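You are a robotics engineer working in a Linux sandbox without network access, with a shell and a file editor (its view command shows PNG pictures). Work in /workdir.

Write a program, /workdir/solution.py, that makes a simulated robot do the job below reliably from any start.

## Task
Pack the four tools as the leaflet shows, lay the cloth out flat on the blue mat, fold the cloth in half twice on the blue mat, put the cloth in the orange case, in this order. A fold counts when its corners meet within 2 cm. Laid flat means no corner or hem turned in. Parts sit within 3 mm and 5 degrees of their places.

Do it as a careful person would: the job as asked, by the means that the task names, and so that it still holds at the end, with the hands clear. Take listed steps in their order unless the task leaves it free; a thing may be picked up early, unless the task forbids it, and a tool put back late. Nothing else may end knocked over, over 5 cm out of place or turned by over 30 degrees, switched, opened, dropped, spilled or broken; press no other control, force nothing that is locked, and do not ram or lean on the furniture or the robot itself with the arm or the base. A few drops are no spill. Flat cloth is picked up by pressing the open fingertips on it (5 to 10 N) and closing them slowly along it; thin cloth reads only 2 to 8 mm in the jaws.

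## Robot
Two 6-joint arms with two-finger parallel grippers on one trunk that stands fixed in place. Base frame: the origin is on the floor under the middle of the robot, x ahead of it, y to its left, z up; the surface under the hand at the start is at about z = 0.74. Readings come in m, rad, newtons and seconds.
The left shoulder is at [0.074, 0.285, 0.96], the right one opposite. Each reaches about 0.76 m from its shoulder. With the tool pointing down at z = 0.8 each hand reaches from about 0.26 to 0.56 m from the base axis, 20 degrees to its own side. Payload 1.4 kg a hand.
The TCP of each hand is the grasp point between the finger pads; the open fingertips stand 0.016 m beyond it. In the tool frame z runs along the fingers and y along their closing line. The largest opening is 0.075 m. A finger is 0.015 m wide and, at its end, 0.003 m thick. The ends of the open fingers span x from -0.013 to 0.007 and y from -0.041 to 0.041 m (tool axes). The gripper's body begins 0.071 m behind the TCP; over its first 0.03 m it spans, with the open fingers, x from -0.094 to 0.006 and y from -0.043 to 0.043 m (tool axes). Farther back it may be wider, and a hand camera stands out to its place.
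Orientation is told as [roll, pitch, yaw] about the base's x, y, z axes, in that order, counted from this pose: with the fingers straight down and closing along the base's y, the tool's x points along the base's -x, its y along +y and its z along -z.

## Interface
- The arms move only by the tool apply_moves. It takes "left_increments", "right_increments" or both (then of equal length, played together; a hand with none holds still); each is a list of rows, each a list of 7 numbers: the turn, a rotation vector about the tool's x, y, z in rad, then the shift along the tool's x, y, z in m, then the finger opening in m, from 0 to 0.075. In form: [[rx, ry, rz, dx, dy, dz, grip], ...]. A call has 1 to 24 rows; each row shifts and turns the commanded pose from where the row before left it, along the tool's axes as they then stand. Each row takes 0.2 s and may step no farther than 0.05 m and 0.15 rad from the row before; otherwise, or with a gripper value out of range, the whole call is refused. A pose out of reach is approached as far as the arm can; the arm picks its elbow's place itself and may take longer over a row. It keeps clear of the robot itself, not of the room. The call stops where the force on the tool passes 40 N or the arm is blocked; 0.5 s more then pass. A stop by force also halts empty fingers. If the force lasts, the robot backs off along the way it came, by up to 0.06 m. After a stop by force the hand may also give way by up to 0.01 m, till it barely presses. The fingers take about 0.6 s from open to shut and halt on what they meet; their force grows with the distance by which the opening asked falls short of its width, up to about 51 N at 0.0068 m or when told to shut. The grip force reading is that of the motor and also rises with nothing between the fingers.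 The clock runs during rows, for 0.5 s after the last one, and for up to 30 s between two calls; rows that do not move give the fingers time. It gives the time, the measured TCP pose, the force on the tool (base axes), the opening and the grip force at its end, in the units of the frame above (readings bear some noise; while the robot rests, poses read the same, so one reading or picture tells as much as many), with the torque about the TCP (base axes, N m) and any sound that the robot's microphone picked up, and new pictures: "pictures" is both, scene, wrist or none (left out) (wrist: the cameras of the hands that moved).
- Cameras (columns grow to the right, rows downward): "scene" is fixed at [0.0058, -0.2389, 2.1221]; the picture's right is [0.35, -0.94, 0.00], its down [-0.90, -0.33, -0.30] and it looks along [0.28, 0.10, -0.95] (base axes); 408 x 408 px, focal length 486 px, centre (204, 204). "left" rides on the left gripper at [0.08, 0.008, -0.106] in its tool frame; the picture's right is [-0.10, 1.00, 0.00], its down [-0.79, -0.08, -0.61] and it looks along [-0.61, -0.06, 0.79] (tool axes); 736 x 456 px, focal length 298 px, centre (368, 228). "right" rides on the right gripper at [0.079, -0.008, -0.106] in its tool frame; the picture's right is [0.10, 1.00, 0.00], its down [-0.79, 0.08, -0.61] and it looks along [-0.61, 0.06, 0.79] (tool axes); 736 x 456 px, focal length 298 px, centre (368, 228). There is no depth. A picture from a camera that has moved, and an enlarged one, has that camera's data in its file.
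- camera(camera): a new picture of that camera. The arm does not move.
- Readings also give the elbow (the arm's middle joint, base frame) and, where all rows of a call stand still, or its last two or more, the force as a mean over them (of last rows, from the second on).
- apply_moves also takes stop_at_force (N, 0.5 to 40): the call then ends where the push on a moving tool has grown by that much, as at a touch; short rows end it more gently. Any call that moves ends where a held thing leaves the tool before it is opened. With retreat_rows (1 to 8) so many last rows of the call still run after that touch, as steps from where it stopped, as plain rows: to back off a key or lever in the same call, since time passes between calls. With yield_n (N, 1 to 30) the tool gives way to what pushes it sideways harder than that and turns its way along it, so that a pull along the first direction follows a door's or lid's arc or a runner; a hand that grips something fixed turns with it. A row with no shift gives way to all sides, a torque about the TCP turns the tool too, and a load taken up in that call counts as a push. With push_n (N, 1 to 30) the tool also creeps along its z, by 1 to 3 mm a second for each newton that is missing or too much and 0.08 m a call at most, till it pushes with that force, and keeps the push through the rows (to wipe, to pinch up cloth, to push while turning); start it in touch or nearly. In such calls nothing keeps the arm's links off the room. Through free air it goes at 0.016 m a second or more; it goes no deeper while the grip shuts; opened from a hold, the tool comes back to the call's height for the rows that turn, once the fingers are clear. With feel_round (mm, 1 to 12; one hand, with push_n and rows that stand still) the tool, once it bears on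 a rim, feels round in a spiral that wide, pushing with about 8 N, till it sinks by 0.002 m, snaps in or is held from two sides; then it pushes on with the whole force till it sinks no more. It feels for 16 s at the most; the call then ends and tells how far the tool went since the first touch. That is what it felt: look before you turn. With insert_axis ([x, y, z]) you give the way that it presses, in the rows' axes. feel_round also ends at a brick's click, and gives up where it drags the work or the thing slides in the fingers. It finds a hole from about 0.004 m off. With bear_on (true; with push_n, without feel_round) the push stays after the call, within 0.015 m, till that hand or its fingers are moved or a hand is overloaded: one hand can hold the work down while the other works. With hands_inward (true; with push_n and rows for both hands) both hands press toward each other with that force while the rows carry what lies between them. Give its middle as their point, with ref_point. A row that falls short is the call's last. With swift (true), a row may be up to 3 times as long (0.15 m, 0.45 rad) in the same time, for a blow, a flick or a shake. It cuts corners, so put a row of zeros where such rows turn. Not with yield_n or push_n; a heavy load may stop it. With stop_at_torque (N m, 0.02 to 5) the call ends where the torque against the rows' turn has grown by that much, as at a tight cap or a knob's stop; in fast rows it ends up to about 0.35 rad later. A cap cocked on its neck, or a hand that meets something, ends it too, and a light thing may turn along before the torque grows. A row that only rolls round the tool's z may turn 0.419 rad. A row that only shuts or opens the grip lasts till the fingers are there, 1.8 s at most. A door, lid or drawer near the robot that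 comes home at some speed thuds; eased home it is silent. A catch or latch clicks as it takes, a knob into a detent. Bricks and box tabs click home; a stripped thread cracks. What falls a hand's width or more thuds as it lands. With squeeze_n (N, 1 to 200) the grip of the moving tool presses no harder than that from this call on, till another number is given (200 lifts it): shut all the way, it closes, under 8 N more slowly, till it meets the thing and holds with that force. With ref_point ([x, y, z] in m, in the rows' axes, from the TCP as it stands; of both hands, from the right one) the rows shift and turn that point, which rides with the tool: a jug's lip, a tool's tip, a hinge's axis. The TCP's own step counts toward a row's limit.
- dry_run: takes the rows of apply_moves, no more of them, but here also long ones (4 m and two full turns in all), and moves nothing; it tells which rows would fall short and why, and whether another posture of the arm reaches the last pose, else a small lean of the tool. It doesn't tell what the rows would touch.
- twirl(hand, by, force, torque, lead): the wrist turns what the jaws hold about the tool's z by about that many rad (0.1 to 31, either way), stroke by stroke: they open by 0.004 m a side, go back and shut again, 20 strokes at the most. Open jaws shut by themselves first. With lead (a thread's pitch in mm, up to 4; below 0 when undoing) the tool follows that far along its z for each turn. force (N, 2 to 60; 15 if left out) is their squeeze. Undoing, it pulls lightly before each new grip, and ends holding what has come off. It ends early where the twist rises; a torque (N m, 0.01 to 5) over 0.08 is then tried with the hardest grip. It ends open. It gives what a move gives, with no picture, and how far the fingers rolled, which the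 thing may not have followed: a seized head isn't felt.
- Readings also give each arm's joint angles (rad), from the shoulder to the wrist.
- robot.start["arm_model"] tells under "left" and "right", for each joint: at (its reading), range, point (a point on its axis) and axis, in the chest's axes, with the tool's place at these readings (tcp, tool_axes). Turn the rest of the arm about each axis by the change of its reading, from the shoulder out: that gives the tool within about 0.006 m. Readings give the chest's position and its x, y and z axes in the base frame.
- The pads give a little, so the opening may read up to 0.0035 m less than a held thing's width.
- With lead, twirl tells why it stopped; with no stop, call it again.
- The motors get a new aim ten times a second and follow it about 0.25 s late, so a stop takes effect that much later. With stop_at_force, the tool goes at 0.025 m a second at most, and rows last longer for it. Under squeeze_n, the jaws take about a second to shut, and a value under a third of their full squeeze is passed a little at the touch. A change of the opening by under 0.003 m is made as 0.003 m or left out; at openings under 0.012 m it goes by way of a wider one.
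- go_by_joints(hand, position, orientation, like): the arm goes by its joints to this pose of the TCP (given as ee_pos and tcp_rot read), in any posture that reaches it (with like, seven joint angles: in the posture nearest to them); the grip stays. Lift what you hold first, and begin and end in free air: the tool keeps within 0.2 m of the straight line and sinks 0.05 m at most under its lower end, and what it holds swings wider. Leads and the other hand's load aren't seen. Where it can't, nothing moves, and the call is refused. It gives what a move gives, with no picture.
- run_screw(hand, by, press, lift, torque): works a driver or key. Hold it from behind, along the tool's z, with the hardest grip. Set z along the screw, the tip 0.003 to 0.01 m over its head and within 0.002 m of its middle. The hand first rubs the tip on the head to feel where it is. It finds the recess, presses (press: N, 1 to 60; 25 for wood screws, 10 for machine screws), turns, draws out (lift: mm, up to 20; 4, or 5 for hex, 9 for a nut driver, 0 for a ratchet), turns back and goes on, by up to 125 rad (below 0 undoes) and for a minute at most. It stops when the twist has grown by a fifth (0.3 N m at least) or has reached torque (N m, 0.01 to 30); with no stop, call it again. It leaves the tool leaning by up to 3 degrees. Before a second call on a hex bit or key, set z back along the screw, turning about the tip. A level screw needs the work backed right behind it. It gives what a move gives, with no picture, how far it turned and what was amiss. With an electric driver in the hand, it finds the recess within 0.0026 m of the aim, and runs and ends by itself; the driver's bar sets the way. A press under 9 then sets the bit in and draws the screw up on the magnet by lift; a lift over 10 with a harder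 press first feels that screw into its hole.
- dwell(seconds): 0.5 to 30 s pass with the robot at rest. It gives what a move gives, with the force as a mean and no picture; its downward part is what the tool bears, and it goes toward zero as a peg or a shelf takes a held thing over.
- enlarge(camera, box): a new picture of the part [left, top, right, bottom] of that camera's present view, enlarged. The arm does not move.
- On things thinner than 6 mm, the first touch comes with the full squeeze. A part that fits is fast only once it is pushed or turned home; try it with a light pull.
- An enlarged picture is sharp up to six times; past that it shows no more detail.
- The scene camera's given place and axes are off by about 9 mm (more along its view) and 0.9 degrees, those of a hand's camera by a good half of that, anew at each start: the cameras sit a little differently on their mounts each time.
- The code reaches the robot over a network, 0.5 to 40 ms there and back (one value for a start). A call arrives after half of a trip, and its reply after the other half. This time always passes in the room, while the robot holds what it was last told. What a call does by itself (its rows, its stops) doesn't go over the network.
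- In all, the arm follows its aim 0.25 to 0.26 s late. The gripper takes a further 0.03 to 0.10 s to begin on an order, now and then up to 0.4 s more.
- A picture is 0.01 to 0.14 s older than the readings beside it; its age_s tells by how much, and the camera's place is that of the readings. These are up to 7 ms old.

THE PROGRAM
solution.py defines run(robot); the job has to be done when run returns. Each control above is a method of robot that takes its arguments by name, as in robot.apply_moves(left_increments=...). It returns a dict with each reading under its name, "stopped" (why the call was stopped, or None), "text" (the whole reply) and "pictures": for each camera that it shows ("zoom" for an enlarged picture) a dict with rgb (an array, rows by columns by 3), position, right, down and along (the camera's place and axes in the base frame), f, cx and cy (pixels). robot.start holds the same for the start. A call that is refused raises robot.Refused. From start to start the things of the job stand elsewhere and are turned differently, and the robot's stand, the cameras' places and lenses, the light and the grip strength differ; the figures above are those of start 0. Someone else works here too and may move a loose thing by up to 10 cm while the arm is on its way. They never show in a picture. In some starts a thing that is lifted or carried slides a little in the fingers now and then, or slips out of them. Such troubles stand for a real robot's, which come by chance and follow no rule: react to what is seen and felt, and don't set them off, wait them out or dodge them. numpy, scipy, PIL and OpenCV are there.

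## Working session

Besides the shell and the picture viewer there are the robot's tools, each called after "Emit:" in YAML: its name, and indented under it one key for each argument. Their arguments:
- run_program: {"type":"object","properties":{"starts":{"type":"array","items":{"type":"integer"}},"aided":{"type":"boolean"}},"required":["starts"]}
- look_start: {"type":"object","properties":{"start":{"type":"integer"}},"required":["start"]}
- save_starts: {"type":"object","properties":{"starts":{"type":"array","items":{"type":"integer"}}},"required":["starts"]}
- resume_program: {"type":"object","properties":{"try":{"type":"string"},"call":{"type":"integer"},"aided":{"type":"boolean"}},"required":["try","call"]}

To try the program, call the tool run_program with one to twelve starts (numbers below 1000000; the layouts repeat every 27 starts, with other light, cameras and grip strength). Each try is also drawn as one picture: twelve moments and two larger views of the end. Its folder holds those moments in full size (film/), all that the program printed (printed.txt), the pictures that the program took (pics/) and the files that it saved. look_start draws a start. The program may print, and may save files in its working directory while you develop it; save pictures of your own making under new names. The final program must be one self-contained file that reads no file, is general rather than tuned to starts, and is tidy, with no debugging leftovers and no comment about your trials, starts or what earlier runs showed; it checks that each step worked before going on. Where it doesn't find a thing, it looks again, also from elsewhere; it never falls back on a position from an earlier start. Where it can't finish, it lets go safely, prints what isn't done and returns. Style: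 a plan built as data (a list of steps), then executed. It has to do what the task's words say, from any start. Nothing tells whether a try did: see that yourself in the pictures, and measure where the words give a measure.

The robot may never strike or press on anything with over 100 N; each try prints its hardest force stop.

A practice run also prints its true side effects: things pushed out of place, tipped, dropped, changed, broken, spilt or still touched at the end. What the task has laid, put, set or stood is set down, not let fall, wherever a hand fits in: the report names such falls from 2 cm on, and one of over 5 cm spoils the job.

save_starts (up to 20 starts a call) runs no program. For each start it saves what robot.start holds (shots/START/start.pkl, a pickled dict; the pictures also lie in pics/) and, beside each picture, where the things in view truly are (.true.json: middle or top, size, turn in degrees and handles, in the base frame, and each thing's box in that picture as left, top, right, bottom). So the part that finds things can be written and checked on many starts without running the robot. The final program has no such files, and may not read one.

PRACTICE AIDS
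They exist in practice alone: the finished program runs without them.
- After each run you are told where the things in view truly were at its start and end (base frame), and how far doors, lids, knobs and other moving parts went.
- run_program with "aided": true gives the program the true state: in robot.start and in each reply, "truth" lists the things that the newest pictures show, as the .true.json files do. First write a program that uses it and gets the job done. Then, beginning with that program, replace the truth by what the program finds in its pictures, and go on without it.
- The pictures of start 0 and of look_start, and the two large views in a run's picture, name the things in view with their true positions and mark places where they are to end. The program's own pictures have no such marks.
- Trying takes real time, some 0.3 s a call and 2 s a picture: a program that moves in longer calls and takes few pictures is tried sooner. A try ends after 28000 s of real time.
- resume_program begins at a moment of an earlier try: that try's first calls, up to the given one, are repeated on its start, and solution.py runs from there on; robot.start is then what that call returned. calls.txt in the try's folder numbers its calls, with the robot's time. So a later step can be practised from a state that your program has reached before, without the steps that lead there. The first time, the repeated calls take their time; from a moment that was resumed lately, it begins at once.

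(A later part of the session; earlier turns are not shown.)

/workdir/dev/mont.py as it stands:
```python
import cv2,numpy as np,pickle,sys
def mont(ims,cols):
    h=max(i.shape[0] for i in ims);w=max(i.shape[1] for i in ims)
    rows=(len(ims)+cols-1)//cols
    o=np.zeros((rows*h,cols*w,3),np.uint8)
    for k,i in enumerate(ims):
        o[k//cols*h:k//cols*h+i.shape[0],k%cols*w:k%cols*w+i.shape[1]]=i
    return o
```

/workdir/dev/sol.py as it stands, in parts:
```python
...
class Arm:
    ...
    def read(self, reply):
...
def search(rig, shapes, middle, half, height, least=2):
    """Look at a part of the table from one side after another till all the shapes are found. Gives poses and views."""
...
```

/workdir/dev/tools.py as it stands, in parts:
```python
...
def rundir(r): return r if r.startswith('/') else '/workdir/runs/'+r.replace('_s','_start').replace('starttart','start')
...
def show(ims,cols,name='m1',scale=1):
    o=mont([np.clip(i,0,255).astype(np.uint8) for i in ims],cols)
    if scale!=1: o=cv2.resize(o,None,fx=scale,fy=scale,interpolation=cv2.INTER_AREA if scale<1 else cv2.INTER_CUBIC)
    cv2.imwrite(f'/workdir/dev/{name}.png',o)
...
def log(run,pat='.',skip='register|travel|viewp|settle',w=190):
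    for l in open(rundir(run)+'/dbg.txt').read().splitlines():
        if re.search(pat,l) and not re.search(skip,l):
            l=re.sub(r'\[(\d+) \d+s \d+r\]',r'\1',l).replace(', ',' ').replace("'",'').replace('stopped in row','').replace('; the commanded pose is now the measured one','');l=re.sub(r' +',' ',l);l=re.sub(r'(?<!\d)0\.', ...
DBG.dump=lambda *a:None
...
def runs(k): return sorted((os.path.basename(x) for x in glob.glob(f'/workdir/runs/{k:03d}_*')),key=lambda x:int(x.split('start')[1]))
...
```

Emit:
run_program:
  starts: [110,114,120,121,123,127,129,130,111,125,117,133]
  aided: true

```text
start 110: the program ran to its end; ended at 76 s after 58 calls; force stops 0; side effects: kit bottle is still touched; picture: runs/046_start110/film.png
truly, at the start (base frame, m): screen spray middle [0.632, -0.193, 0.793], turned 69.0 degrees; module puller middle [0.444, -0.443, 0.772], turned 116.0 degrees; dusting brush middle [0.7, -0.346, 0.785], turned -54.0 degrees; pocket torch middle [0.633, -0.304, 0.782], turned 54.0 degrees; cloth middle [0.461, 0.434, 0.763], its own corners [[0.353, 0.464, 0.741], [0.417, 0.401, 0.74], [0.546, 0.362, 0.741], [0.45, 0.505, 0.741]], 22% lying open; blue mat top [0.41, 0.06, 0.742], turned -90.0 degrees; orange case top [0.338, -0.275, 0.744], turned -90.0 degrees; service case middle [0.375, -0.275, 0.758], turned -90.0 degrees; brush holder middle [0.57, -0.245, 0.749], turned -90.0 degrees
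truly, at the end (base frame, m): screen spray middle [0.5, -0.011, 0.8], turned 87.0 degrees; module puller middle [0.444, -0.443, 0.772], turned 116.0 degrees; dusting brush middle [0.7, -0.346, 0.785], turned -54.0 degrees; pocket torch middle [0.633, -0.304, 0.782], turned 54.0 degrees; cloth middle [0.461, 0.434, 0.763], its own corners [[0.353, 0.464, 0.741], [0.417, 0.401, 0.74], [0.546, 0.362, 0.741], [0.45, 0.505, 0.741]], 22% lying open; blue mat top [0.41, 0.06, 0.742], turned -90.0 degrees; orange case top [0.338, -0.275, 0.744], turned -90.0 degrees; brush holder middle [0.57, -0.245, 0.749], turned -90.0 degrees; case leaflet middle [0.773, -0.053, 0.873], turned -89.0 degrees; service case middle [0.375, -0.275, 0.758], turned -90.0 degrees; scrap tray middle [0.43, 0.645, 0.755], turned -90.0 degrees
T the screen spray sits badly in the fingers
EXC Trouble('the screen spray sits badly in the fingers') [86, 2365, 1550, 1491, 1432]

start 114: the program ran to its end; ended at 221 s after 149 calls; force stops 0; side effects: none; picture: runs/046_start114/film.png
truly, at the start (base frame, m): screen spray middle [0.571, -0.488, 0.793], turned 163.0 degrees; module puller middle [0.749, -0.353, 0.772], turned -27.0 degrees; dusting brush middle [0.598, -0.424, 0.785], turned 156.0 degrees; pocket torch middle [0.376, -0.491, 0.782], turned 157.0 degrees; cloth middle [0.391, 0.401, 0.76], its own corners [[0.288, 0.435, 0.741], [0.347, 0.375, 0.741], [0.472, 0.389, 0.741], [0.39, 0.488, 0.741]], 22% lying open; blue mat top [0.41, 0.01, 0.742], turned -90.0 degrees; orange case top [0.338, -0.325, 0.744], turned -90.0 degrees; service case middle [0.375, -0.325, 0.758], turned -90.0 degrees; brush holder middle [0.57, -0.295, 0.749], turned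 -90.0 degrees
truly, at the end (base frame, m): screen spray middle [0.479, -0.247, 0.797], turned -119.0 degrees; module puller middle [0.749, -0.353, 0.772], turned -27.0 degrees; dusting brush middle [0.598, -0.424, 0.785], turned 156.0 degrees; pocket torch middle [0.376, -0.491, 0.782], turned 157.0 degrees; cloth middle [0.391, 0.401, 0.76], its own corners [[0.288, 0.435, 0.741], [0.347, 0.375, 0.741], [0.472, 0.389, 0.741], [0.39, 0.488, 0.741]], 22% lying open; blue mat top [0.41, 0.01, 0.742], turned -90.0 degrees; orange case top [0.338, -0.325, 0.744], turned -90.0 degrees; service case middle [0.375, -0.325, 0.758], turned -90.0 degrees; brush holder middle [0.57, -0.295, 0.749], turned -90.0 degrees; scrap tray middle [0.43, 0.595, 0.755], turned -90.0 degrees
T there is no room to grip the module puller
T there is no room to grip the module puller
T there is no room to grip the module puller
T there is no room to grip the module puller
T there is no room to grip the module puller
T there is no room to grip the module puller
EXC Trouble('the module puller could not be packed') [86, 2365, 1555]

start 120: the program ran to its end; ended at 316 s after 296 calls; force stops 0; side effects: none; picture: runs/046_start120/film.png
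truly, at the start (base frame, m): screen spray middle [0.61, -0.463, 0.793], turned -37.0 degrees; module puller middle [0.695, -0.345, 0.772], turned 145.0 degrees; dusting brush middle [0.587, -0.3, 0.785], turned -177.0 degrees; pocket torch middle [0.545, -0.362, 0.782], turned 134.0 degrees; cloth middle [0.421, 0.413, 0.76], its own corners [[0.311, 0.414, 0.741], [0.374, 0.382, 0.741], [0.491, 0.346, 0.742], [0.475, 0.528, 0.743]], 23% lying open; blue mat top [0.36, 0.06, 0.742], turned -90.0 degrees; orange case top [0.288, -0.275, 0.744], turned -90.0 degrees; service case middle [0.325, -0.275, 0.758], turned -90.0 degrees; brush holder middle [0.52, -0.245, 0.749], turned -90.0 degrees; case leaflet middle [0.702, 0.046, 0.873], turned -83.0 degrees
truly, at the end (base frame, m): screen spray middle [0.429, -0.196, 0.797], turned 47.0 degrees; module puller middle [0.429, -0.256, 0.776], turned -90.0 degrees; dusting brush middle [0.429, -0.309, 0.789], turned -180.0 degrees; pocket torch middle [0.429, -0.354, 0.786], turned 116.0 degrees; cloth middle [0.421, 0.413, 0.76], its own corners [[0.311, 0.414, 0.741], [0.374, 0.382, 0.741], [0.491, 0.346, 0.742], [0.475, 0.528, 0.743]], 23% lying open; blue mat top [0.36, 0.06, 0.742], turned -90.0 degrees; orange case top [0.288, -0.275, 0.744], turned -90.0 degrees; service case middle [0.325, -0.275, 0.758], turned -90.0 degrees; brush holder middle [0.52, -0.245, 0.749], turned -90.0 degrees; scrap tray middle [0.38, 0.645, 0.755], turned -90.0 degrees
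T the module puller sits badly in the fingers
T the pocket torch does not go into its pocket
done

start 121: the program ran to its end; ended at 222 s after 195 calls; force stops 0; side effects: none; picture: runs/046_start121/film.png
truly, at the start (base frame, m): screen spray middle [0.717, -0.465, 0.793], turned -5.0 degrees; module puller middle [0.717, -0.384, 0.772], turned -145.0 degrees; dusting brush middle [0.627, -0.166, 0.786], turned 14.0 degrees; pocket torch middle [0.471, -0.486, 0.782], turned 123.0 degrees; cloth middle [0.379, 0.335, 0.762], its own corners [[0.296, 0.416, 0.745], [0.313, 0.333, 0.741], [0.425, 0.234, 0.741], [0.428, 0.415, 0.741]], 24% lying open; blue mat top [0.41, 0.01, 0.742], turned -90.0 degrees; orange case top [0.338, -0.325, 0.744], turned -90.0 degrees; service case middle [0.375, -0.325, 0.758], turned -90.0 degrees; brush holder middle [0.57, -0.295, 0.749], turned -90.0 degrees
truly, at the end (base frame, m): screen spray middle [0.479, -0.247, 0.797], turned 83.0 degrees; module puller middle [0.478, -0.305, 0.776], turned 91.0 degrees; dusting brush middle [0.478, -0.359, 0.789], turned 1.0 degrees; pocket torch middle [0.479, -0.405, 0.786], turned 97.0 degrees; cloth middle [0.379, 0.335, 0.762], its own corners [[0.296, 0.416, 0.745], [0.313, 0.333, 0.741], [0.425, 0.234, 0.741], [0.428, 0.415, 0.741]], 24% lying open; blue mat top [0.41, 0.01, 0.742], turned -90.0 degrees; orange case top [0.338, -0.325, 0.744], turned -90.0 degrees; service case middle [0.375, -0.325, 0.758], turned -90.0 degrees; brush holder middle [0.57, -0.295, 0.749], turned -90.0 degrees; scrap tray middle [0.43, 0.595, 0.755], turned -90.0 degrees
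T the case has been moved
done

start 123: the program ran to its end; ended at 175 s after 132 calls; force stops 0; side effects: none; picture: runs/046_start123/film.png
truly, at the start (base frame, m): screen spray middle [0.414, -0.522, 0.793], turned 106.0 degrees; module puller middle [0.717, -0.384, 0.772], turned 157.0 degrees; dusting brush middle [0.506, -0.399, 0.785], turned -156.0 degrees; pocket torch middle [0.511, -0.227, 0.782], turned -91.0 degrees; cloth middle [0.39, 0.369, 0.76], its own corners [[0.28, 0.369, 0.748], [0.345, 0.346, 0.741], [0.482, 0.304, 0.741], [0.431, 0.493, 0.741]], 24% lying open; blue mat top [0.36, 0.01, 0.742], turned -90.0 degrees; orange case top [0.288, -0.325, 0.744], turned -90.0 degrees; service case middle [0.325, -0.325, 0.758], turned -90.0 degrees; brush holder middle [0.52, -0.295, 0.749], turned -90.0 degrees; case leaflet middle [0.697, -0.016, 0.873], turned -93.0 degrees
truly, at the end (base frame, m): screen spray middle [0.429, -0.247, 0.797], turned 159.0 degrees; module puller middle [0.399, -0.062, 0.756], turned 1.0 degrees; dusting brush middle [0.506, -0.399, 0.785], turned -156.0 degrees; pocket torch middle [0.511, -0.227, 0.782], turned -91.0 degrees; cloth middle [0.39, 0.369, 0.76], its own corners [[0.28, 0.369, 0.748], [0.345, 0.346, 0.741], [0.482, 0.304, 0.741], [0.431, 0.493, 0.741]], 24% lying open; blue mat top [0.36, 0.01, 0.742], turned -90.0 degrees; orange case top [0.288, -0.325, 0.744], turned -90.0 degrees; brush holder middle [0.52, -0.295, 0.749], turned -90.0 degrees; service case middle [0.325, -0.325, 0.758], turned -90.0 degrees; scrap tray middle [0.38, 0.595, 0.755], turned -90.0 degrees; case leaflet middle [0.697, -0.016, 0.873], turned -93.0 degrees
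T the module puller slipped out of the fingers
T the module puller has been moved
T the module puller has been moved
EXC Trouble('not to be seen: module puller') [86, 2365, 1554, 1332, 1304]

start 127: the program ran to its end; ended at 263 s after 205 calls; force stops 0; side effects: none; picture: runs/046_start127/film.png
truly, at the start (base frame, m): screen spray middle [0.516, -0.313, 0.793], turned 119.0 degrees; module puller middle [0.67, -0.451, 0.772], turned 154.0 degrees; dusting brush middle [0.628, -0.616, 0.785], turned -130.0 degrees; pocket torch middle [0.621, -0.359, 0.782], turned -44.0 degrees; cloth middle [0.374, 0.294, 0.762], its own corners [[0.271, 0.285, 0.75], [0.329, 0.274, 0.741], [0.466, 0.254, 0.741], [0.373, 0.389, 0.741]], 21% lying open; blue mat top [0.36, -0.09, 0.742], turned -90.0 degrees; orange case top [0.288, -0.425, 0.744], turned -90.0 degrees; service case middle [0.325, -0.425, 0.758], turned -90.0 degrees; brush holder middle [0.52, -0.395, 0.749], turned -90.0 degrees
truly, at the end (base frame, m): screen spray middle [0.427, -0.347, 0.797], turned 64.0 degrees; module puller middle [0.428, -0.406, 0.776], turned 90.0 degrees; dusting brush middle [0.457, -0.16, 0.787], turned -135.0 degrees; pocket torch middle [0.621, -0.359, 0.782], turned -44.0 degrees; cloth middle [0.374, 0.294, 0.762], its own corners [[0.271, 0.285, 0.75], [0.329, 0.274, 0.741], [0.466, 0.254, 0.741], [0.373, 0.389, 0.741]], 21% lying open; blue mat top [0.36, -0.09, 0.742], turned -90.0 degrees; orange case top [0.288, -0.425, 0.744], turned -90.0 degrees; scrap tray middle [0.38, 0.495, 0.755], turned -90.0 degrees; service case middle [0.325, -0.425, 0.758], turned -90.0 degrees; brush holder middle [0.52, -0.395, 0.749], turned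 -90.0 degrees
T the dusting brush has been moved
T the dusting brush has been moved
T the dusting brush has been moved
T the dusting brush has been moved
T the dusting brush has been moved
EXC Trouble('the dusting brush could not be packed') [86, 2365, 1555]

start 129: the program ran to its end; ended at 195 s after 150 calls; force stops 0; side effects: none; picture: runs/046_start129/film.png
truly, at the start (base frame, m): screen spray middle [0.677, -0.191, 0.793], turned -82.0 degrees; module puller middle [0.771, -0.362, 0.772], turned -9.0 degrees; dusting brush middle [0.511, -0.464, 0.785], turned 25.0 degrees; pocket torch middle [0.724, -0.267, 0.782], turned -36.0 degrees; cloth middle [0.405, 0.409, 0.759], its own corners [[0.278, 0.442, 0.745], [0.349, 0.39, 0.741], [0.469, 0.353, 0.741], [0.425, 0.484, 0.752]], 26% lying open; blue mat top [0.46, 0.06, 0.742], turned -90.0 degrees; orange case top [0.388, -0.275, 0.744], turned -90.0 degrees; service case middle [0.425, -0.275, 0.758], turned -90.0 degrees; brush holder middle [0.62, -0.245, 0.749], turned -90.0 degrees
truly, at the end (base frame, m): screen spray middle [0.528, -0.197, 0.797], turned -45.0 degrees; module puller middle [0.771, -0.362, 0.772], turned -9.0 degrees; dusting brush middle [0.511, -0.464, 0.785], turned 25.0 degrees; pocket torch middle [0.724, -0.267, 0.782], turned -36.0 degrees; cloth middle [0.405, 0.409, 0.759], its own corners [[0.278, 0.442, 0.745], [0.349, 0.39, 0.741], [0.469, 0.353, 0.741], [0.425, 0.484, 0.752]], 26% lying open; blue mat top [0.46, 0.06, 0.742], turned -90.0 degrees; service case middle [0.425, -0.275, 0.758], turned -90.0 degrees; brush holder middle [0.62, -0.245, 0.749], turned -90.0 degrees; scrap tray middle [0.48, 0.645, 0.755], turned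 -90.0 degrees
T there is no room to grip the module puller
T there is no room to grip the module puller
T there is no room to grip the module puller
T there is no room to grip the module puller
T there is no room to grip the module puller
T there is no room to grip the module puller
EXC Trouble('the module puller could not be packed') [86, 2365, 1555]

start 130: the program ran to its end; ended at 248 s after 228 calls; force stops 0; side effects: none; picture: runs/046_start130/film.png
truly, at the start (base frame, m): screen spray middle [0.535, -0.602, 0.793], turned 158.0 degrees; module puller middle [0.628, -0.546, 0.772], turned -159.0 degrees; dusting brush middle [0.564, -0.457, 0.785], turned 24.0 degrees; pocket torch middle [0.606, -0.399, 0.782], turned 109.0 degrees; cloth middle [0.333, 0.251, 0.763], its own corners [[0.256, 0.331, 0.742], [0.29, 0.271, 0.74], [0.358, 0.16, 0.742], [0.368, 0.308, 0.741]], 18% lying open; blue mat top [0.36, -0.09, 0.742], turned -90.0 degrees; orange case top [0.288, -0.425, 0.744], turned -90.0 degrees; service case middle [0.325, -0.425, 0.758], turned -90.0 degrees; brush holder middle [0.52, -0.395, 0.749], turned -90.0 degrees
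truly, at the end (base frame, m): screen spray middle [0.428, -0.347, 0.797], turned 137.0 degrees; module puller middle [0.429, -0.405, 0.776], turned -91.0 degrees; dusting brush middle [0.428, -0.459, 0.789], turned 0.0 degrees; pocket torch middle [0.428, -0.505, 0.786], turned 75.0 degrees; cloth middle [0.333, 0.251, 0.763], its own corners [[0.256, 0.331, 0.742], [0.29, 0.271, 0.74], [0.358, 0.16, 0.742], [0.368, 0.308, 0.741]], 18% lying open; blue mat top [0.36, -0.09, 0.742], turned -90.0 degrees; orange case top [0.288, -0.425, 0.744], turned -90.0 degrees; service case middle [0.325, -0.425, 0.758], turned -90.0 degrees; brush holder middle [0.52, -0.395, 0.749], turned -90.0 degrees
T the case has been moved
done

start 111: the program ran to its end; ended at 253 s after 219 calls; force stops 0; side effects: none; picture: runs/046_start111/film.png
truly, at the start (base frame, m): screen spray middle [0.679, -0.375, 0.793], turned 37.0 degrees; module puller middle [0.414, -0.425, 0.772], turned -51.0 degrees; dusting brush middle [0.527, -0.386, 0.785], turned 127.0 degrees; pocket torch middle [0.65, -0.131, 0.782], turned -123.0 degrees; cloth middle [0.403, 0.462, 0.76], its own corners [[0.29, 0.493, 0.741], [0.358, 0.43, 0.741], [0.481, 0.433, 0.741], [0.425, 0.594, 0.751]], 25% lying open; blue mat top [0.36, 0.11, 0.742], turned -90.0 degrees; orange case top [0.288, -0.225, 0.744], turned -90.0 degrees; service case middle [0.325, -0.225, 0.758], turned -90.0 degrees; brush holder middle [0.52, -0.195, 0.749], turned -90.0 degrees; case leaflet middle [0.704, 0.135, 0.873], turned -89.0 degrees
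truly, at the end (base frame, m): screen spray middle [0.428, -0.147, 0.797], turned 134.0 degrees; module puller middle [0.472, 0.053, 0.774], turned -49.0 degrees; dusting brush middle [0.527, -0.386, 0.785], turned 127.0 degrees; pocket torch middle [0.65, -0.131, 0.782], turned -123.0 degrees; cloth middle [0.403, 0.462, 0.76], its own corners [[0.29, 0.493, 0.741], [0.358, 0.43, 0.741], [0.481, 0.433, 0.741], [0.425, 0.594, 0.751]], 25% lying open; blue mat top [0.36, 0.11, 0.742], turned -90.0 degrees; orange case top [0.288, -0.225, 0.744], turned -90.0 degrees; service case middle [0.325, -0.225, 0.758], turned -90.0 degrees; brush holder middle [0.52, -0.195, 0.749], turned -90.0 degrees
T the module puller does not go into its pocket
T the case has been moved
EXC Trouble('not to be seen: module puller') [86, 2365, 1554, 1332, 1304]

start 125: the program ran to its end; ended at 82 s after 66 calls; force stops 0; side effects: kit bottle is still touched; picture: runs/046_start125/film.png
truly, at the start (base frame, m): screen spray middle [0.67, -0.183, 0.793], turned -32.0 degrees; module puller middle [0.637, -0.461, 0.772], turned 11.0 degrees; dusting brush middle [0.514, -0.168, 0.785], turned -16.0 degrees; pocket torch middle [0.54, -0.485, 0.782], turned 21.0 degrees; cloth middle [0.296, 0.383, 0.759], its own corners [[0.181, 0.414, 0.745], [0.226, 0.362, 0.742], [0.376, 0.317, 0.741], [0.405, 0.48, 0.741]], 27% lying open; blue mat top [0.36, 0.06, 0.742], turned -90.0 degrees; orange case top [0.288, -0.275, 0.744], turned -90.0 degrees; service case middle [0.325, -0.275, 0.758], turned -90.0 degrees; brush holder middle [0.52, -0.245, 0.749], turned -90.0 degrees
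truly, at the end (base frame, m): screen spray middle [0.457, -0.023, 0.83], turned -29.0 degrees; module puller middle [0.637, -0.461, 0.772], turned 11.0 degrees; dusting brush middle [0.514, -0.168, 0.785], turned -16.0 degrees; pocket torch middle [0.54, -0.485, 0.782], turned 21.0 degrees; cloth middle [0.296, 0.383, 0.759], its own corners [[0.181, 0.414, 0.745], [0.226, 0.362, 0.742], [0.376, 0.317, 0.741], [0.405, 0.48, 0.741]], 27% lying open; blue mat top [0.36, 0.06, 0.742], turned -90.0 degrees; orange case top [0.28, -0.277, 0.744], turned -89.0 degrees; brush holder middle [0.52, -0.245, 0.749], turned -90.0 degrees; service case middle [0.317, -0.277, 0.758], turned -89.0 degrees; case leaflet middle [0.716, 0.13, 0.873], turned -88.0 degrees; scrap tray middle [0.38, 0.645, 0.755], turned -90.0 degrees
T the screen spray sits badly in the fingers
EXC Trouble('the screen spray sits badly in the fingers') [86, 2365, 1550, 1491, 1432]

start 117: the program ran to its end; ended at 517 s after 461 calls; force stops 1, the hardest at 40 N; side effects: none; picture: runs/046_start117/film.png
truly, at the start (base frame, m): screen spray middle [0.582, -0.278, 0.793], turned 96.0 degrees; module puller middle [0.432, -0.398, 0.772], turned -124.0 degrees; dusting brush middle [0.714, -0.212, 0.785], turned -136.0 degrees; pocket torch middle [0.6, -0.184, 0.782], turned 84.0 degrees; cloth middle [0.367, 0.474, 0.759], its own corners [[0.238, 0.457, 0.745], [0.309, 0.434, 0.741], [0.449, 0.408, 0.741], [0.386, 0.531, 0.763]], 28% lying open; blue mat top [0.36, 0.11, 0.742], turned -90.0 degrees; orange case top [0.288, -0.225, 0.744], turned -90.0 degrees; service case middle [0.325, -0.225, 0.758], turned -90.0 degrees; brush holder middle [0.52,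 -0.195, 0.749], turned -90.0 degrees; case leaflet middle [0.701, 0.152, 0.873], turned -91.0 degrees
truly, at the end (base frame, m): screen spray middle [0.429, -0.147, 0.797], turned 152.0 degrees; module puller middle [0.428, -0.205, 0.776], turned 89.0 degrees; dusting brush middle [0.714, -0.212, 0.785], turned -136.0 degrees; pocket torch middle [0.6, -0.184, 0.782], turned 84.0 degrees; cloth middle [0.367, 0.474, 0.759], its own corners [[0.238, 0.457, 0.745], [0.309, 0.434, 0.741], [0.449, 0.408, 0.741], [0.386, 0.531, 0.763]], 28% lying open; blue mat top [0.36, 0.11, 0.742], turned -90.0 degrees; orange case top [0.288, -0.225, 0.744], turned -90.0 degrees; service case middle [0.325, -0.225, 0.758], turned -90.0 degrees; brush holder middle [0.52, -0.195, 0.749], turned -90.0 degrees; scrap tray middle [0.38, 0.695, 0.755], turned -90.0 degrees
T the screen spray does not go into its pocket
T the module puller does not go into its pocket
T the case has been moved
T the case has been moved
T there is no room to grip the dusting brush
T there is no room to grip the dusting brush
T there is no room to grip the dusting brush
T there is no room to grip the dusting brush
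T there is no room to grip the dusting brush
T there is no room to grip the dusting brush
EXC Trouble('the dusting brush could not be packed') [86, 2365, 1555]

start 133: the program ran to its end; ended at 119 s after 87 calls; force stops 0; side effects: none; picture: runs/046_start133/film.png
truly, at the start (base frame, m): screen spray middle [0.729, -0.4, 0.793], turned 149.0 degrees; module puller middle [0.536, -0.54, 0.772], turned 120.0 degrees; dusting brush middle [0.585, -0.384, 0.785], turned -17.0 degrees; pocket torch middle [0.596, -0.29, 0.782], turned 98.0 degrees; cloth middle [0.357, 0.32, 0.757], its own corners [[0.227, 0.315, 0.745], [0.3, 0.292, 0.74], [0.446, 0.263, 0.743], [0.423, 0.455, 0.741]], 33% lying open; blue mat top [0.36, -0.04, 0.742], turned -90.0 degrees; orange case top [0.288, -0.375, 0.744], turned -90.0 degrees; service case middle [0.325, -0.375, 0.758], turned -90.0 degrees; brush holder middle [0.52, -0.345, 0.749], turned -90.0 degrees; case leaflet middle [0.689, -0.037, 0.873], turned -91.0 degrees
truly, at the end (base frame, m): screen spray middle [0.524, -0.094, 0.759], turned 102.0 degrees; module puller middle [0.536, -0.54, 0.772], turned 120.0 degrees; dusting brush middle [0.585, -0.384, 0.785], turned -17.0 degrees; pocket torch middle [0.596, -0.29, 0.782], turned 98.0 degrees; cloth middle [0.357, 0.32, 0.757], its own corners [[0.227, 0.315, 0.745], [0.3, 0.292, 0.74], [0.446, 0.263, 0.743], [0.423, 0.455, 0.741]], 33% lying open; blue mat top [0.36, -0.04, 0.742], turned -90.0 degrees; orange case top [0.288, -0.375, 0.744], turned -90.0 degrees; service case middle [0.325, -0.375, 0.758], turned -90.0 degrees; scrap tray middle [0.38, 0.545, 0.755], turned -90.0 degrees; brush holder middle [0.52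, -0.345, 0.749], turned -90.0 degrees
T the case has been moved
EXC Trouble('not to be seen: screen spray') [86, 2365, 1554, 1332, 1304]
```

```bash
cd /workdir/dev; python - <<'E'
from tools import *
def around(r,k=6,after=1,maxn=2):
    L=[l for l in open(rundir(r)+'/dbg.txt').read().splitlines() if l.startswith('[') and not re.search('register|viewp|travel',l)]
    I=[i for i,l in enumerate(L) if 'TROUBLE' in l][:maxn];print('---',r);last=-1
    for i in I:
        for j in range(max(i-k,last+1),min(i+after,len(L))): print(re.sub(r'(?<!\d)0\.','.',re.sub(' +',' ',re.sub(r'\[(\d+) \d+s \d+r\]',r'\1',L[j]).replace(', ',' ').replace("'",'')))[:170]);last=j
open('tools.py','a').write('''
def around(r,k=6,after=1,maxn=2,first=0,pat='TROUBLE',skip='register|viewp|travel'):
    L=[l for l in open(rundir(r)+'/dbg.txt').read().splitlines() if l.startswith('[') and not re.search(skip,l)]
    I=[i for i,l in enumerate(L) if re.search(pat,l)][first:first+maxn];print('---',r);last=-1
    for i in I:
        for j in range(max(i-k,last+1),min(i+after,len(L))): print(re.sub(r'(?<!\\d)0\\.','.',re.sub(' +',' ',re.sub(r'\\[(\\d+) \\d+s \\d+r\\]',r'\\1',L[j]).replace(', ',' ').replace("'",'')))[:170]);last=j
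''')
for r in runs(46): around(r,5,1,1 if r[-3:] in('114','129','127') else 2)
E
```

```text
--- 046_start110
52 settle right [ 3.4 2.5 -1.3] [ .2 -.1 .3]
53 settle right [-1.6 .9 -.1] [.1 .1 .2]
54 gripped .0325 [ 2.4 -.1 .6]
56 held [.23] [ 2.1 -.1 . ] [ .1 -.5 -. ] off [ 1.6 -.4 26.3] .0
56 held [.26] [ 7.1 -. 1.2] [-.3 2. -.7] off [ .2 -.6 22.8] .0
56 TROUBLE the screen spray sits badly in the fingers [look:1432]
--- 046_start111
147 settle right [.7 .7 1.7] [ .2 -.3 . ]
148 settle right [.4 .5 1.3] [ .2 -.2 .1]
149 over off [ 1.8 -5.4 .9] -.5 true [139 23 28] yaw 91.0 tilt 4
150 dipped .0256 true [142 23 25] yaw 91.0 tilt 4
151 dipped .025 true [142 24 25] yaw 90.0 tilt 5
152 TROUBLE the module puller does not go into its pocket [seat_tool:1520]
186 gripped .0198 [-.2 .8 -.8]
188 held [.93] [-.5 .4 -.2] [ .5 -1.6 -.6] off [-2.8 1. -.5] -.5
190 held [.79] [ .2 -.1 . ] [ .1 -.1 .1] off [ 4.1 .6 -1.4] .4
190 held [.77] [ 1.5 -.5 -5.3] [-.2 -2. .2] off [-1.1 -. 2.2] .4
190 case [.64] off [ .4 -.8 .6] .1
190 TROUBLE the case has been moved [seat_tool:1509]
--- 046_start114
66 over off [ 1.5 1.4 -1.1] -.0 true [138 77 30] yaw -119.0 tilt 2
67 dipped .0182 true [139 77 18] yaw -119.0 tilt 2
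68 sunk .0003 true [140 77 0] yaw -119.0 tilt 2
71 packed [.97] [.8 .1 2.1] [ .5 .3 -.1] true [141 78 0] yaw -119.0 tilt 0
71 grip module puller 324.51 [64. .] .018 False
71 TROUBLE there is no room to grip the module puller [plan_move:1401]
--- 046_start117
124 settle right [-.4 -.1 -.5] [-.2 .1 -.2]
125 settle right [-.4 . -.3] [-.2 .1 -.2]
125 over off [-.2 .1 3.1] -.0 true [143 67 30] yaw 155.0 tilt 1
126 dipped .027 true [143 67 26] yaw 155.0 tilt 1
127 dipped .0265 true [143 67 26] yaw 155.0 tilt 1
128 TROUBLE the screen spray does not go into its pocket [seat_tool:1520]
254 settle right [ .2 -. 2. ] [-.1 -. -.1]
255 settle right [ 1.2 -.2 2.1] [-.1 -.2 -.1]
256 over off [-3.8 -1.7 4.8] .1 true [142 17 28] yaw -90.0 tilt 4
257 dipped .0264 true [147 19 25] yaw -90.0 tilt 5
258 dipped .026 true [147 19 24] yaw -90.0 tilt 5
259 TROUBLE the module puller does not go into its pocket [seat_tool:1520]
--- 046_start120
75 seen [.99] off [ .8 -1.2 .1] -.8
76 settle right [1.3 .6 1.1] [ .2 -.3 .1]
77 gripped .0596 [-.4 -.4 -.5]
79 held [.25] [-.3 .6 -.7] [-.1 -1. .1] off [-. .9 2.3] -.7
79 held [.25] [-.5 .6 -.5] [ .1 -1.7 .5] off [-.1 .9 2.4] -1.2
79 TROUBLE the module puller sits badly in the fingers [look:1432]
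241 settle right [2.2 1.2 .8] [ .1 -.2 . ]
242 settle right [-.4 .6 .5] [ . -.1 . ]
243 over off [ 2. -1.5 .4] -.0 true [139 -82 29] yaw 59.0 tilt 8
244 dipped .0252 true [139 -82 25] yaw 59.0 tilt 8
245 dipped .0246 true [140 -81 25] yaw 59.0 tilt 9
246 TROUBLE the pocket torch does not go into its pocket [seat_tool:1520]
--- 046_start121
54 held [.83] [-.7 .3 -1.5] [-.2 -.5 .3] off [ 2. -.8 3.3] -.0
54 held [.8] [.6 1.1 .4] [.2 3.8 .6] off [ 6.6 -1.5 .8] -.0
56 held [.71] [-1.3 -.8 -1.7] [ . -4.3 -. ] off [ 1.3 -.8 1.2] -.0
56 held [.72] [-1.7 -.8 -2.2] [-1.1 -5.4 -.7] off [ .3 -1.2 1.7] -.0
56 case [.68] off [-.7 -2. 1.4] .0
56 TROUBLE the case has been moved [seat_tool:1509]
--- 046_start123
74 seen [.93] off [-4.2 1.3 -. ] -1.6
75 settle right [-.8 1.3 .1] [-.1 .1 -.3]
76 gripped .0597 [ 1.2 -1.4 -. ]
78 held [.98] [ .3 -.1 1.2] [-.1 1.3 .1] off [-2.7 1. .9] -.7
79 !! STOP stopped in row 16 (right hand): the held thing left the tool; the commanded pose is now the measured one
81 TROUBLE the module puller slipped out of the fingers [stand_tool:1491 look:1423]
98 refit module puller [. .49 . . .8 ] off [-24. -32.7 16. ] 49.3
98 refit dusting brush [.96 .88 .97 .75 .63] off [ 1.9 -1.2 .6] -1.3
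98 refit pocket torch [.93 .9 .92 .98 .88] off [ 1.1 -1.1 .3] -.0
98 grip module puller .68 [-38. 10.] .018 False
100 seen [.18] off [-23.8 -31.7 16. ] 48.8
100 TROUBLE the module puller has been moved [take_tool:1469]
--- 046_start125
61 settle right [-1.6 1.5 -3.7] [ . .5 -.1]
62 settle right [.8 1.2 1.4] [ . -.4 -.4]
63 settle right [-.5 .9 .7] [-.1 -.3 .2]
64 held [.6] [ .1 .5 -.1] [ .3 . -.3] off [-5.9 2.2 1.5] -.0
64 held [.58] [-.5 4.8 -. ] [-.8 -.2 1.2] off [-8.1 3.6 1.7] -.0
64 TROUBLE the screen spray sits badly in the fingers [seat_tool:1504 look:1432]
--- 046_start127
126 settle right [ .1 .8 -9.1] [-. .1 .1]
127 settle right [-.2 .8 -.9] [. . .2]
128 sunk .0016 true [169 264 -2] yaw -135.0 tilt 0
130 grip dusting brush .19 [45. .] .013 False
132 seen [.] off [ 1.4 -3.7 -2. ] -1.3
132 TROUBLE the dusting brush has been moved [take_tool:1469]
--- 046_start129
67 sunk .0043 true [137 73 9] yaw -44.0 tilt 8
68 sunk .0031 true [137 73 8] yaw -45.0 tilt 8
69 sunk -.0039 true [139 75 1] yaw -45.0 tilt 4
72 packed [.83] [.6 .3 1. ] [.1 .2 .1] true [140 78 0] yaw -45.0 tilt 0
72 grip module puller 324.66 [82. 5.] .018 False
72 TROUBLE there is no room to grip the module puller [plan_move:1401]
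--- 046_start130
150 settle right [-.9 -.1 -.2] [.1 .4 . ]
151 gripped .0117 [1.3 .3 .6]
153 held [1.] [-. .2 -1.2] [-.3 .6 .1] off [3. .5 1.5] -1.0
155 held [.97] [ .8 -.1 -1.6] [ .1 -.1 -.1] off [ 1.9 -1. 2.1] -1.0
155 case [.74] off [ 1.5 -3.1 .3] -.1
155 TROUBLE the case has been moved [seat_tool:1509]
--- 046_start133
58 settle right [ 1.4 .4 -3.3] [-.5 1. .7]
59 settle right [-.2 .2 -. ] [-.1 .4 .1]
60 held [.78] [-.4 -.4 .1] [ .5 -.9 -.5] off [-2.6 -. 4.4] -.0
60 held [.79] [-1.5 1.1 . ] [-.6 -2.4 2.2] off [-3.8 -.5 5. ] -.0
60 case [.74] off [ .7 -1.3 .8] .0
60 TROUBLE the case has been moved [seat_tool:1509]
```

```bash
cd /workdir/dev; python - <<'E'
from tools import *
ims=[]
for r,n,k in (('110',56,'pray'),('120',79,'ller'),('125',64,'pray'),('121',56,'case'),('130',155,'case'),('133',60,'case'),('111',190,'case'),('127',132,'rush'),('121',56,'pray')):
    im=cv2.imread(f'/workdir/runs/046_start{r}/d{n:04d}_{k}.jpg');im=cv2.resize(im,None,fx=1.35,fy=1.35);cv2.putText(im,f'{r} {n}',(4,16),0,0.6,(0,255,255),2);ims.append(im)
show(ims,3)
E
```

```text
(no output)
```

View /workdir/dev/m1.png

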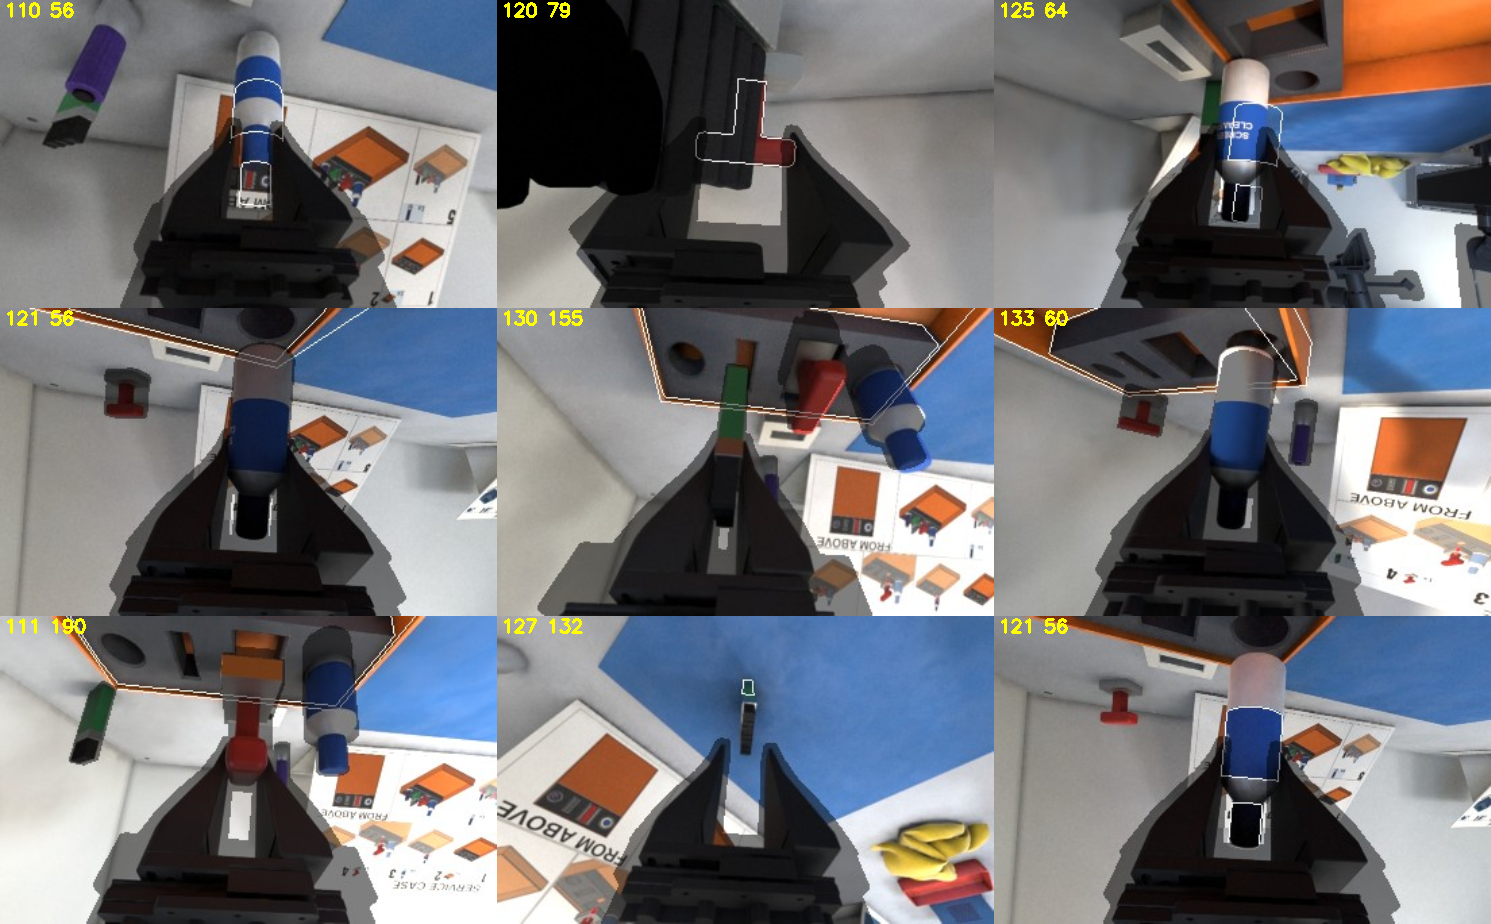

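```bash
cd /workdir/dev; python - <<'E'
from tools import *
num=lambda s:np.array([float(x) for x in re.findall(r'-?\d+\.?\d*',s)])
PK={'spray':(140.5,77.7),'uller':(140.5,19.3),'brush':(140.3,-34),'torch':(140.6,-79.7)}
for r in runs(46):
    first=False
    for l in open(rundir(r)+'/dbg.txt'):
        if not l.startswith('['): continue
        n=l[1:].split()[0];l=l.split('] ',1)[1]
        if l.startswith('find service'): sv=num(l.split('off')[1])
        if l.startswith('grip '): name=l.split()[2][-5:];att=num(l.split('[')[1])[:2];first=True;H=[];k=0
        if l.startswith('seen'): seen=num(l.split('off')[1])
        if l.startswith('held'): H.append(num(l.split('off')[0]))
        if l.startswith('case ['): cs=num(l.split('off')[1]);cm=num(l)[0]
        if l.startswith('over'):
            k+=1
            if first:
                o=num(l.split('off')[1]);H=np.array(H);out=f"{r[-3:]} {n:>3} {name} t{att[1]:3.0f} survey {sv[:3]} view {cs[:3]} {cm} tool {o[:3]} dheld {H[:,1:4].sum(0).round(1)} {H[:,5].sum():.1f} ERR {(o[4:6]-PK[name]).round()} tilt {o[-1]:.0f}";first=False;print(re.sub(' +',' ',out))
E
```

```text
111 65 spray t 40 survey [ 1.2 -0.5 0.9] view [-0.7 -1.4 -0. ] 0.98 tool [ 0.2 -1.4 0.9] dheld [ 0.2 -0.7 -2. ] -0.2 ERR [-4. -1.] tilt 0
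111 89 uller t 45 survey [ 1.2 -0.5 0.9] view [ 1.8 0.8 -0.4] 0.98 tool [ 0.5 -5.6 0.8] dheld [ 3.3 -0.2 -3.7] 1.9 ERR [-2. 8.] tilt 2Traceback (most recent call last):
  File "<stdin>", line 12, in <module>
AttributeError: 'numpy.ndarray' object has no attribute 'append'
```

```bash
cd /workdir/dev; cat > q10.py <<'E'
from tools import *
num=lambda s:np.array([float(x) for x in re.findall(r'-?\d+\.?\d*',s)])
PK={'spray':(140.5,77.7),'uller':(140.5,19.3),'brush':(140.3,-34),'torch':(140.6,-79.7)}
for r in runs(int(sys.argv[1])):
    first=False
    for l in open(rundir(r)+'/dbg.txt'):
        if not l.startswith('['): continue
        n=l[1:].split()[0];l=l.split('] ',1)[1]
        if l.startswith('find service'): sv=num(l.split('off')[1])
        if l.startswith('grip '): name=l.split()[2][-5:];att=num(l.split('[')[1])[:2];first=True;H=[];k=0
        if l.startswith('seen'): seen=num(l.split('off')[1])
        if l.startswith('held'): H.append(num(l.split('off')[0]))
        if l.startswith('case ['): cs=num(l.split('off')[1]);cm=num(l)[0]
        if l.startswith('over'):
            k+=1
            if first:
                o=num(l.split('off')[1]);G=np.array(H);out=f"{r[-3:]} {n:>3} {name} t{att[1]:3.0f} survey {sv[:3]} view {cs[:3]} {cm} tool {o[:3]} dheld {G[:,1:4].sum(0).round(1)} {G[:,5].sum():.1f} ERR {(o[4:6]-PK[name]).round()} tilt {o[-1]:.0f}";first=False;print(re.sub(' +',' ',out))
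E
python q10.py 46
```

```text
111 65 spray t 40 survey [ 1.2 -0.5 0.9] view [-0.7 -1.4 -0. ] 0.98 tool [ 0.2 -1.4 0.9] dheld [ 0.2 -0.7 -2. ] -0.2 ERR [-4. -1.] tilt 0
111 89 uller t 45 survey [ 1.2 -0.5 0.9] view [ 1.8 0.8 -0.4] 0.98 tool [ 0.5 -5.6 0.8] dheld [ 3.3 -0.2 -3.7] 1.9 ERR [-2. 8.] tilt 2
114 66 spray t 25 survey [ 0.4 -0.6 0.5] view [ 1.3 1.5 -1.4] 1.0 tool [ 1.5 1.4 -1.1] dheld [-0.6 0.6 1.7] 1.7 ERR [-2. -1.] tilt 2
117 66 spray t 15 survey [ -6.1 -12.3 0. ] view [-5.5 -8.5 0.4] 0.82 tool [ 0.3 -0.4 2.2] dheld [-0.6 -1. -2.5] -1.2 ERR [ 8. -34.] tilt 1
117 172 spray t 15 survey [ 1.5 -0.2 1.3] view [ 2.2 1.2 -0.5] 0.99 tool [ 4. 2.8 -3.7] dheld [-0.5 -0.3 1.8] 1.6 ERR [-4. -2.] tilt 2
117 196 uller t 5 survey [ 1.5 -0.2 1.3] view [ 1.5 -0.4 1.6] 0.97 tool [-3.5 -1.5 4.5] dheld [ 4.3 -0.7 -0.5] 1.8 ERR [2. 1.] tilt 4
117 377 uller t 45 survey [ 1.5 -0.1 1.6] view [2.1 2.5 2.5] 0.81 tool [11.4 1.4 -0.7] dheld [-0.4 0.4 -0. ] 1.9 ERR [-12. -1.] tilt 2
120 65 spray t 25 survey [ 0.3 -0.2 0.7] view [ 1.2 0.7 -1.3] 1.0 tool [ 0.3 -0.2 1. ] dheld [ 0.1 -0.1 -1.8] -0.2 ERR [-0. 0.] tilt 0
120 122 uller t 10 survey [ 0.9 -0.2 0.7] view [ 0.9 -0.1 1.5] 0.96 tool [ 1.4 -0.5 -0.2] dheld [-1.3 0.5 -1.1] -1.2 ERR [-2. -0.] tilt 1
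120 152 brush t 15 survey [ 0.9 -0.2 0.7] view [ 1.3 -2. 0.7] 0.93 tool [ 0.6 -0. 0.9] dheld [-0.4 0.8 -0.9] 0.2 ERR [-0. -1.] tilt 1
120 179 torch t 5 survey [ 0.9 -0.2 0.7] view [ 1.7 -1. -1.3] 1.0 tool [ 1.7 -0.9 -0.3] dheld [ 1.7 -3. -0.6] 2.1 ERR [-2. -0.] tilt 6
120 291 torch t-10 survey [ 1. -0.4 1. ] view [ 1.8 -1.7 -1.1] 1.0 tool [ 2.7 -0.5 -3.2] dheld [-1.1 -3.5 1.2] 1.6 ERR [-3. -1.] tilt 5
121 96 spray t 10 survey [ 0.2 -0.6 1.2] view [ 0.8 0.9 -1.5] 1.0 tool [ 0.1 0.4 -0.2] dheld [ 0.1 -0.1 -1.5] 0.3 ERR [-2. -1.] tilt 1
121 140 uller t 0 survey [ 0.2 -0.6 1.2] view [ 1.2 -0.5 0.6] 1.0 tool [ 1. -0.1 1.5] dheld [-0.4 0. -2.6] -0.9 ERR [-2. -1.] tilt 1
121 167 brush t 25 survey [ 0.2 -0.6 1.2] view [ 1.4 -1.4 0.3] 0.84 tool [ 1.3 -0.6 0.9] dheld [-0.8 0. -1.4] 1.2 ERR [-1. -1.] tilt 3
121 190 torch t 0 survey [ 0.2 -0.6 1.2] view [ 1.6 -1.5 -1.3] 1.0 tool [ 2.2 -1.5 -0.3] dheld [-0.9 -2.9 0.3] 0.1 ERR [-3. -0.] tilt 6
123 64 spray t -5 survey [ 0.6 -0.8 0.8] view [ 2.4 -0.3 -0.6] 1.0 tool [ 0.9 -0.8 1.1] dheld [ 0.3 -0.5 -1.1] -0.8 ERR [-0. 0.] tilt 1
127 65 spray t 10 survey [ 1. -0.6 0.9] view [ 2. -1.7 0.3] 1.0 tool [-0.1 -0.6 2.5] dheld [ 0.2 0. -3.6] -1.4 ERR [-0. -2.] tilt 2
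127 109 uller t 5 survey [ 1. -0.6 0.9] view [ 2. -2.2 1.4] 0.98 tool [ 2.2 -2.1 -0.4] dheld [-0.1 -0.3 -2. ] -0.9 ERR [-2. -0.] tilt 1
129 65 spray t 40 survey [0.1 1.2 0.6] view [1.2 1.1 0.8] 0.98 tool [ 8.7 11. -3.9] dheld [-0.6 0.3 1.6] 5.8 ERR [-10. -11.] tilt 6
130 62 spray t 25 survey [ 1.4 -5.7 1.3] view [ 2.3 -0.5 0.3] 0.97 tool [ 3. -1.5 0.2] dheld [ 1.2 0.7 -2.7] 0.9 ERR [-2. 0.] tilt 1
130 103 uller t 0 survey [ 1.4 -5.7 1.3] view [ 2.7 -0.6 2. ] 0.99 tool [-1.7 -0.8 4.6] dheld [ 5. 0.4 -2.5] 1.8 ERR [ 2. -0.] tilt 4
130 196 brush t -0 survey [ 1.9 -0.9 0.8] view [ 2.4 -1.3 0.6] 0.99 tool [0. 0.2 3.8] dheld [ 1.4 0.2 -5.3] -0.4 ERR [ 1. -2.] tilt 1
130 223 torch t 40 survey [ 1.9 -0.9 0.8] view [ 1.2 -0.6 2. ] 0.84 tool [ 1. -0.1 0.8] dheld [-1. 0.4 -2.1] -3.1 ERR [-2. -0.] tilt 3
```

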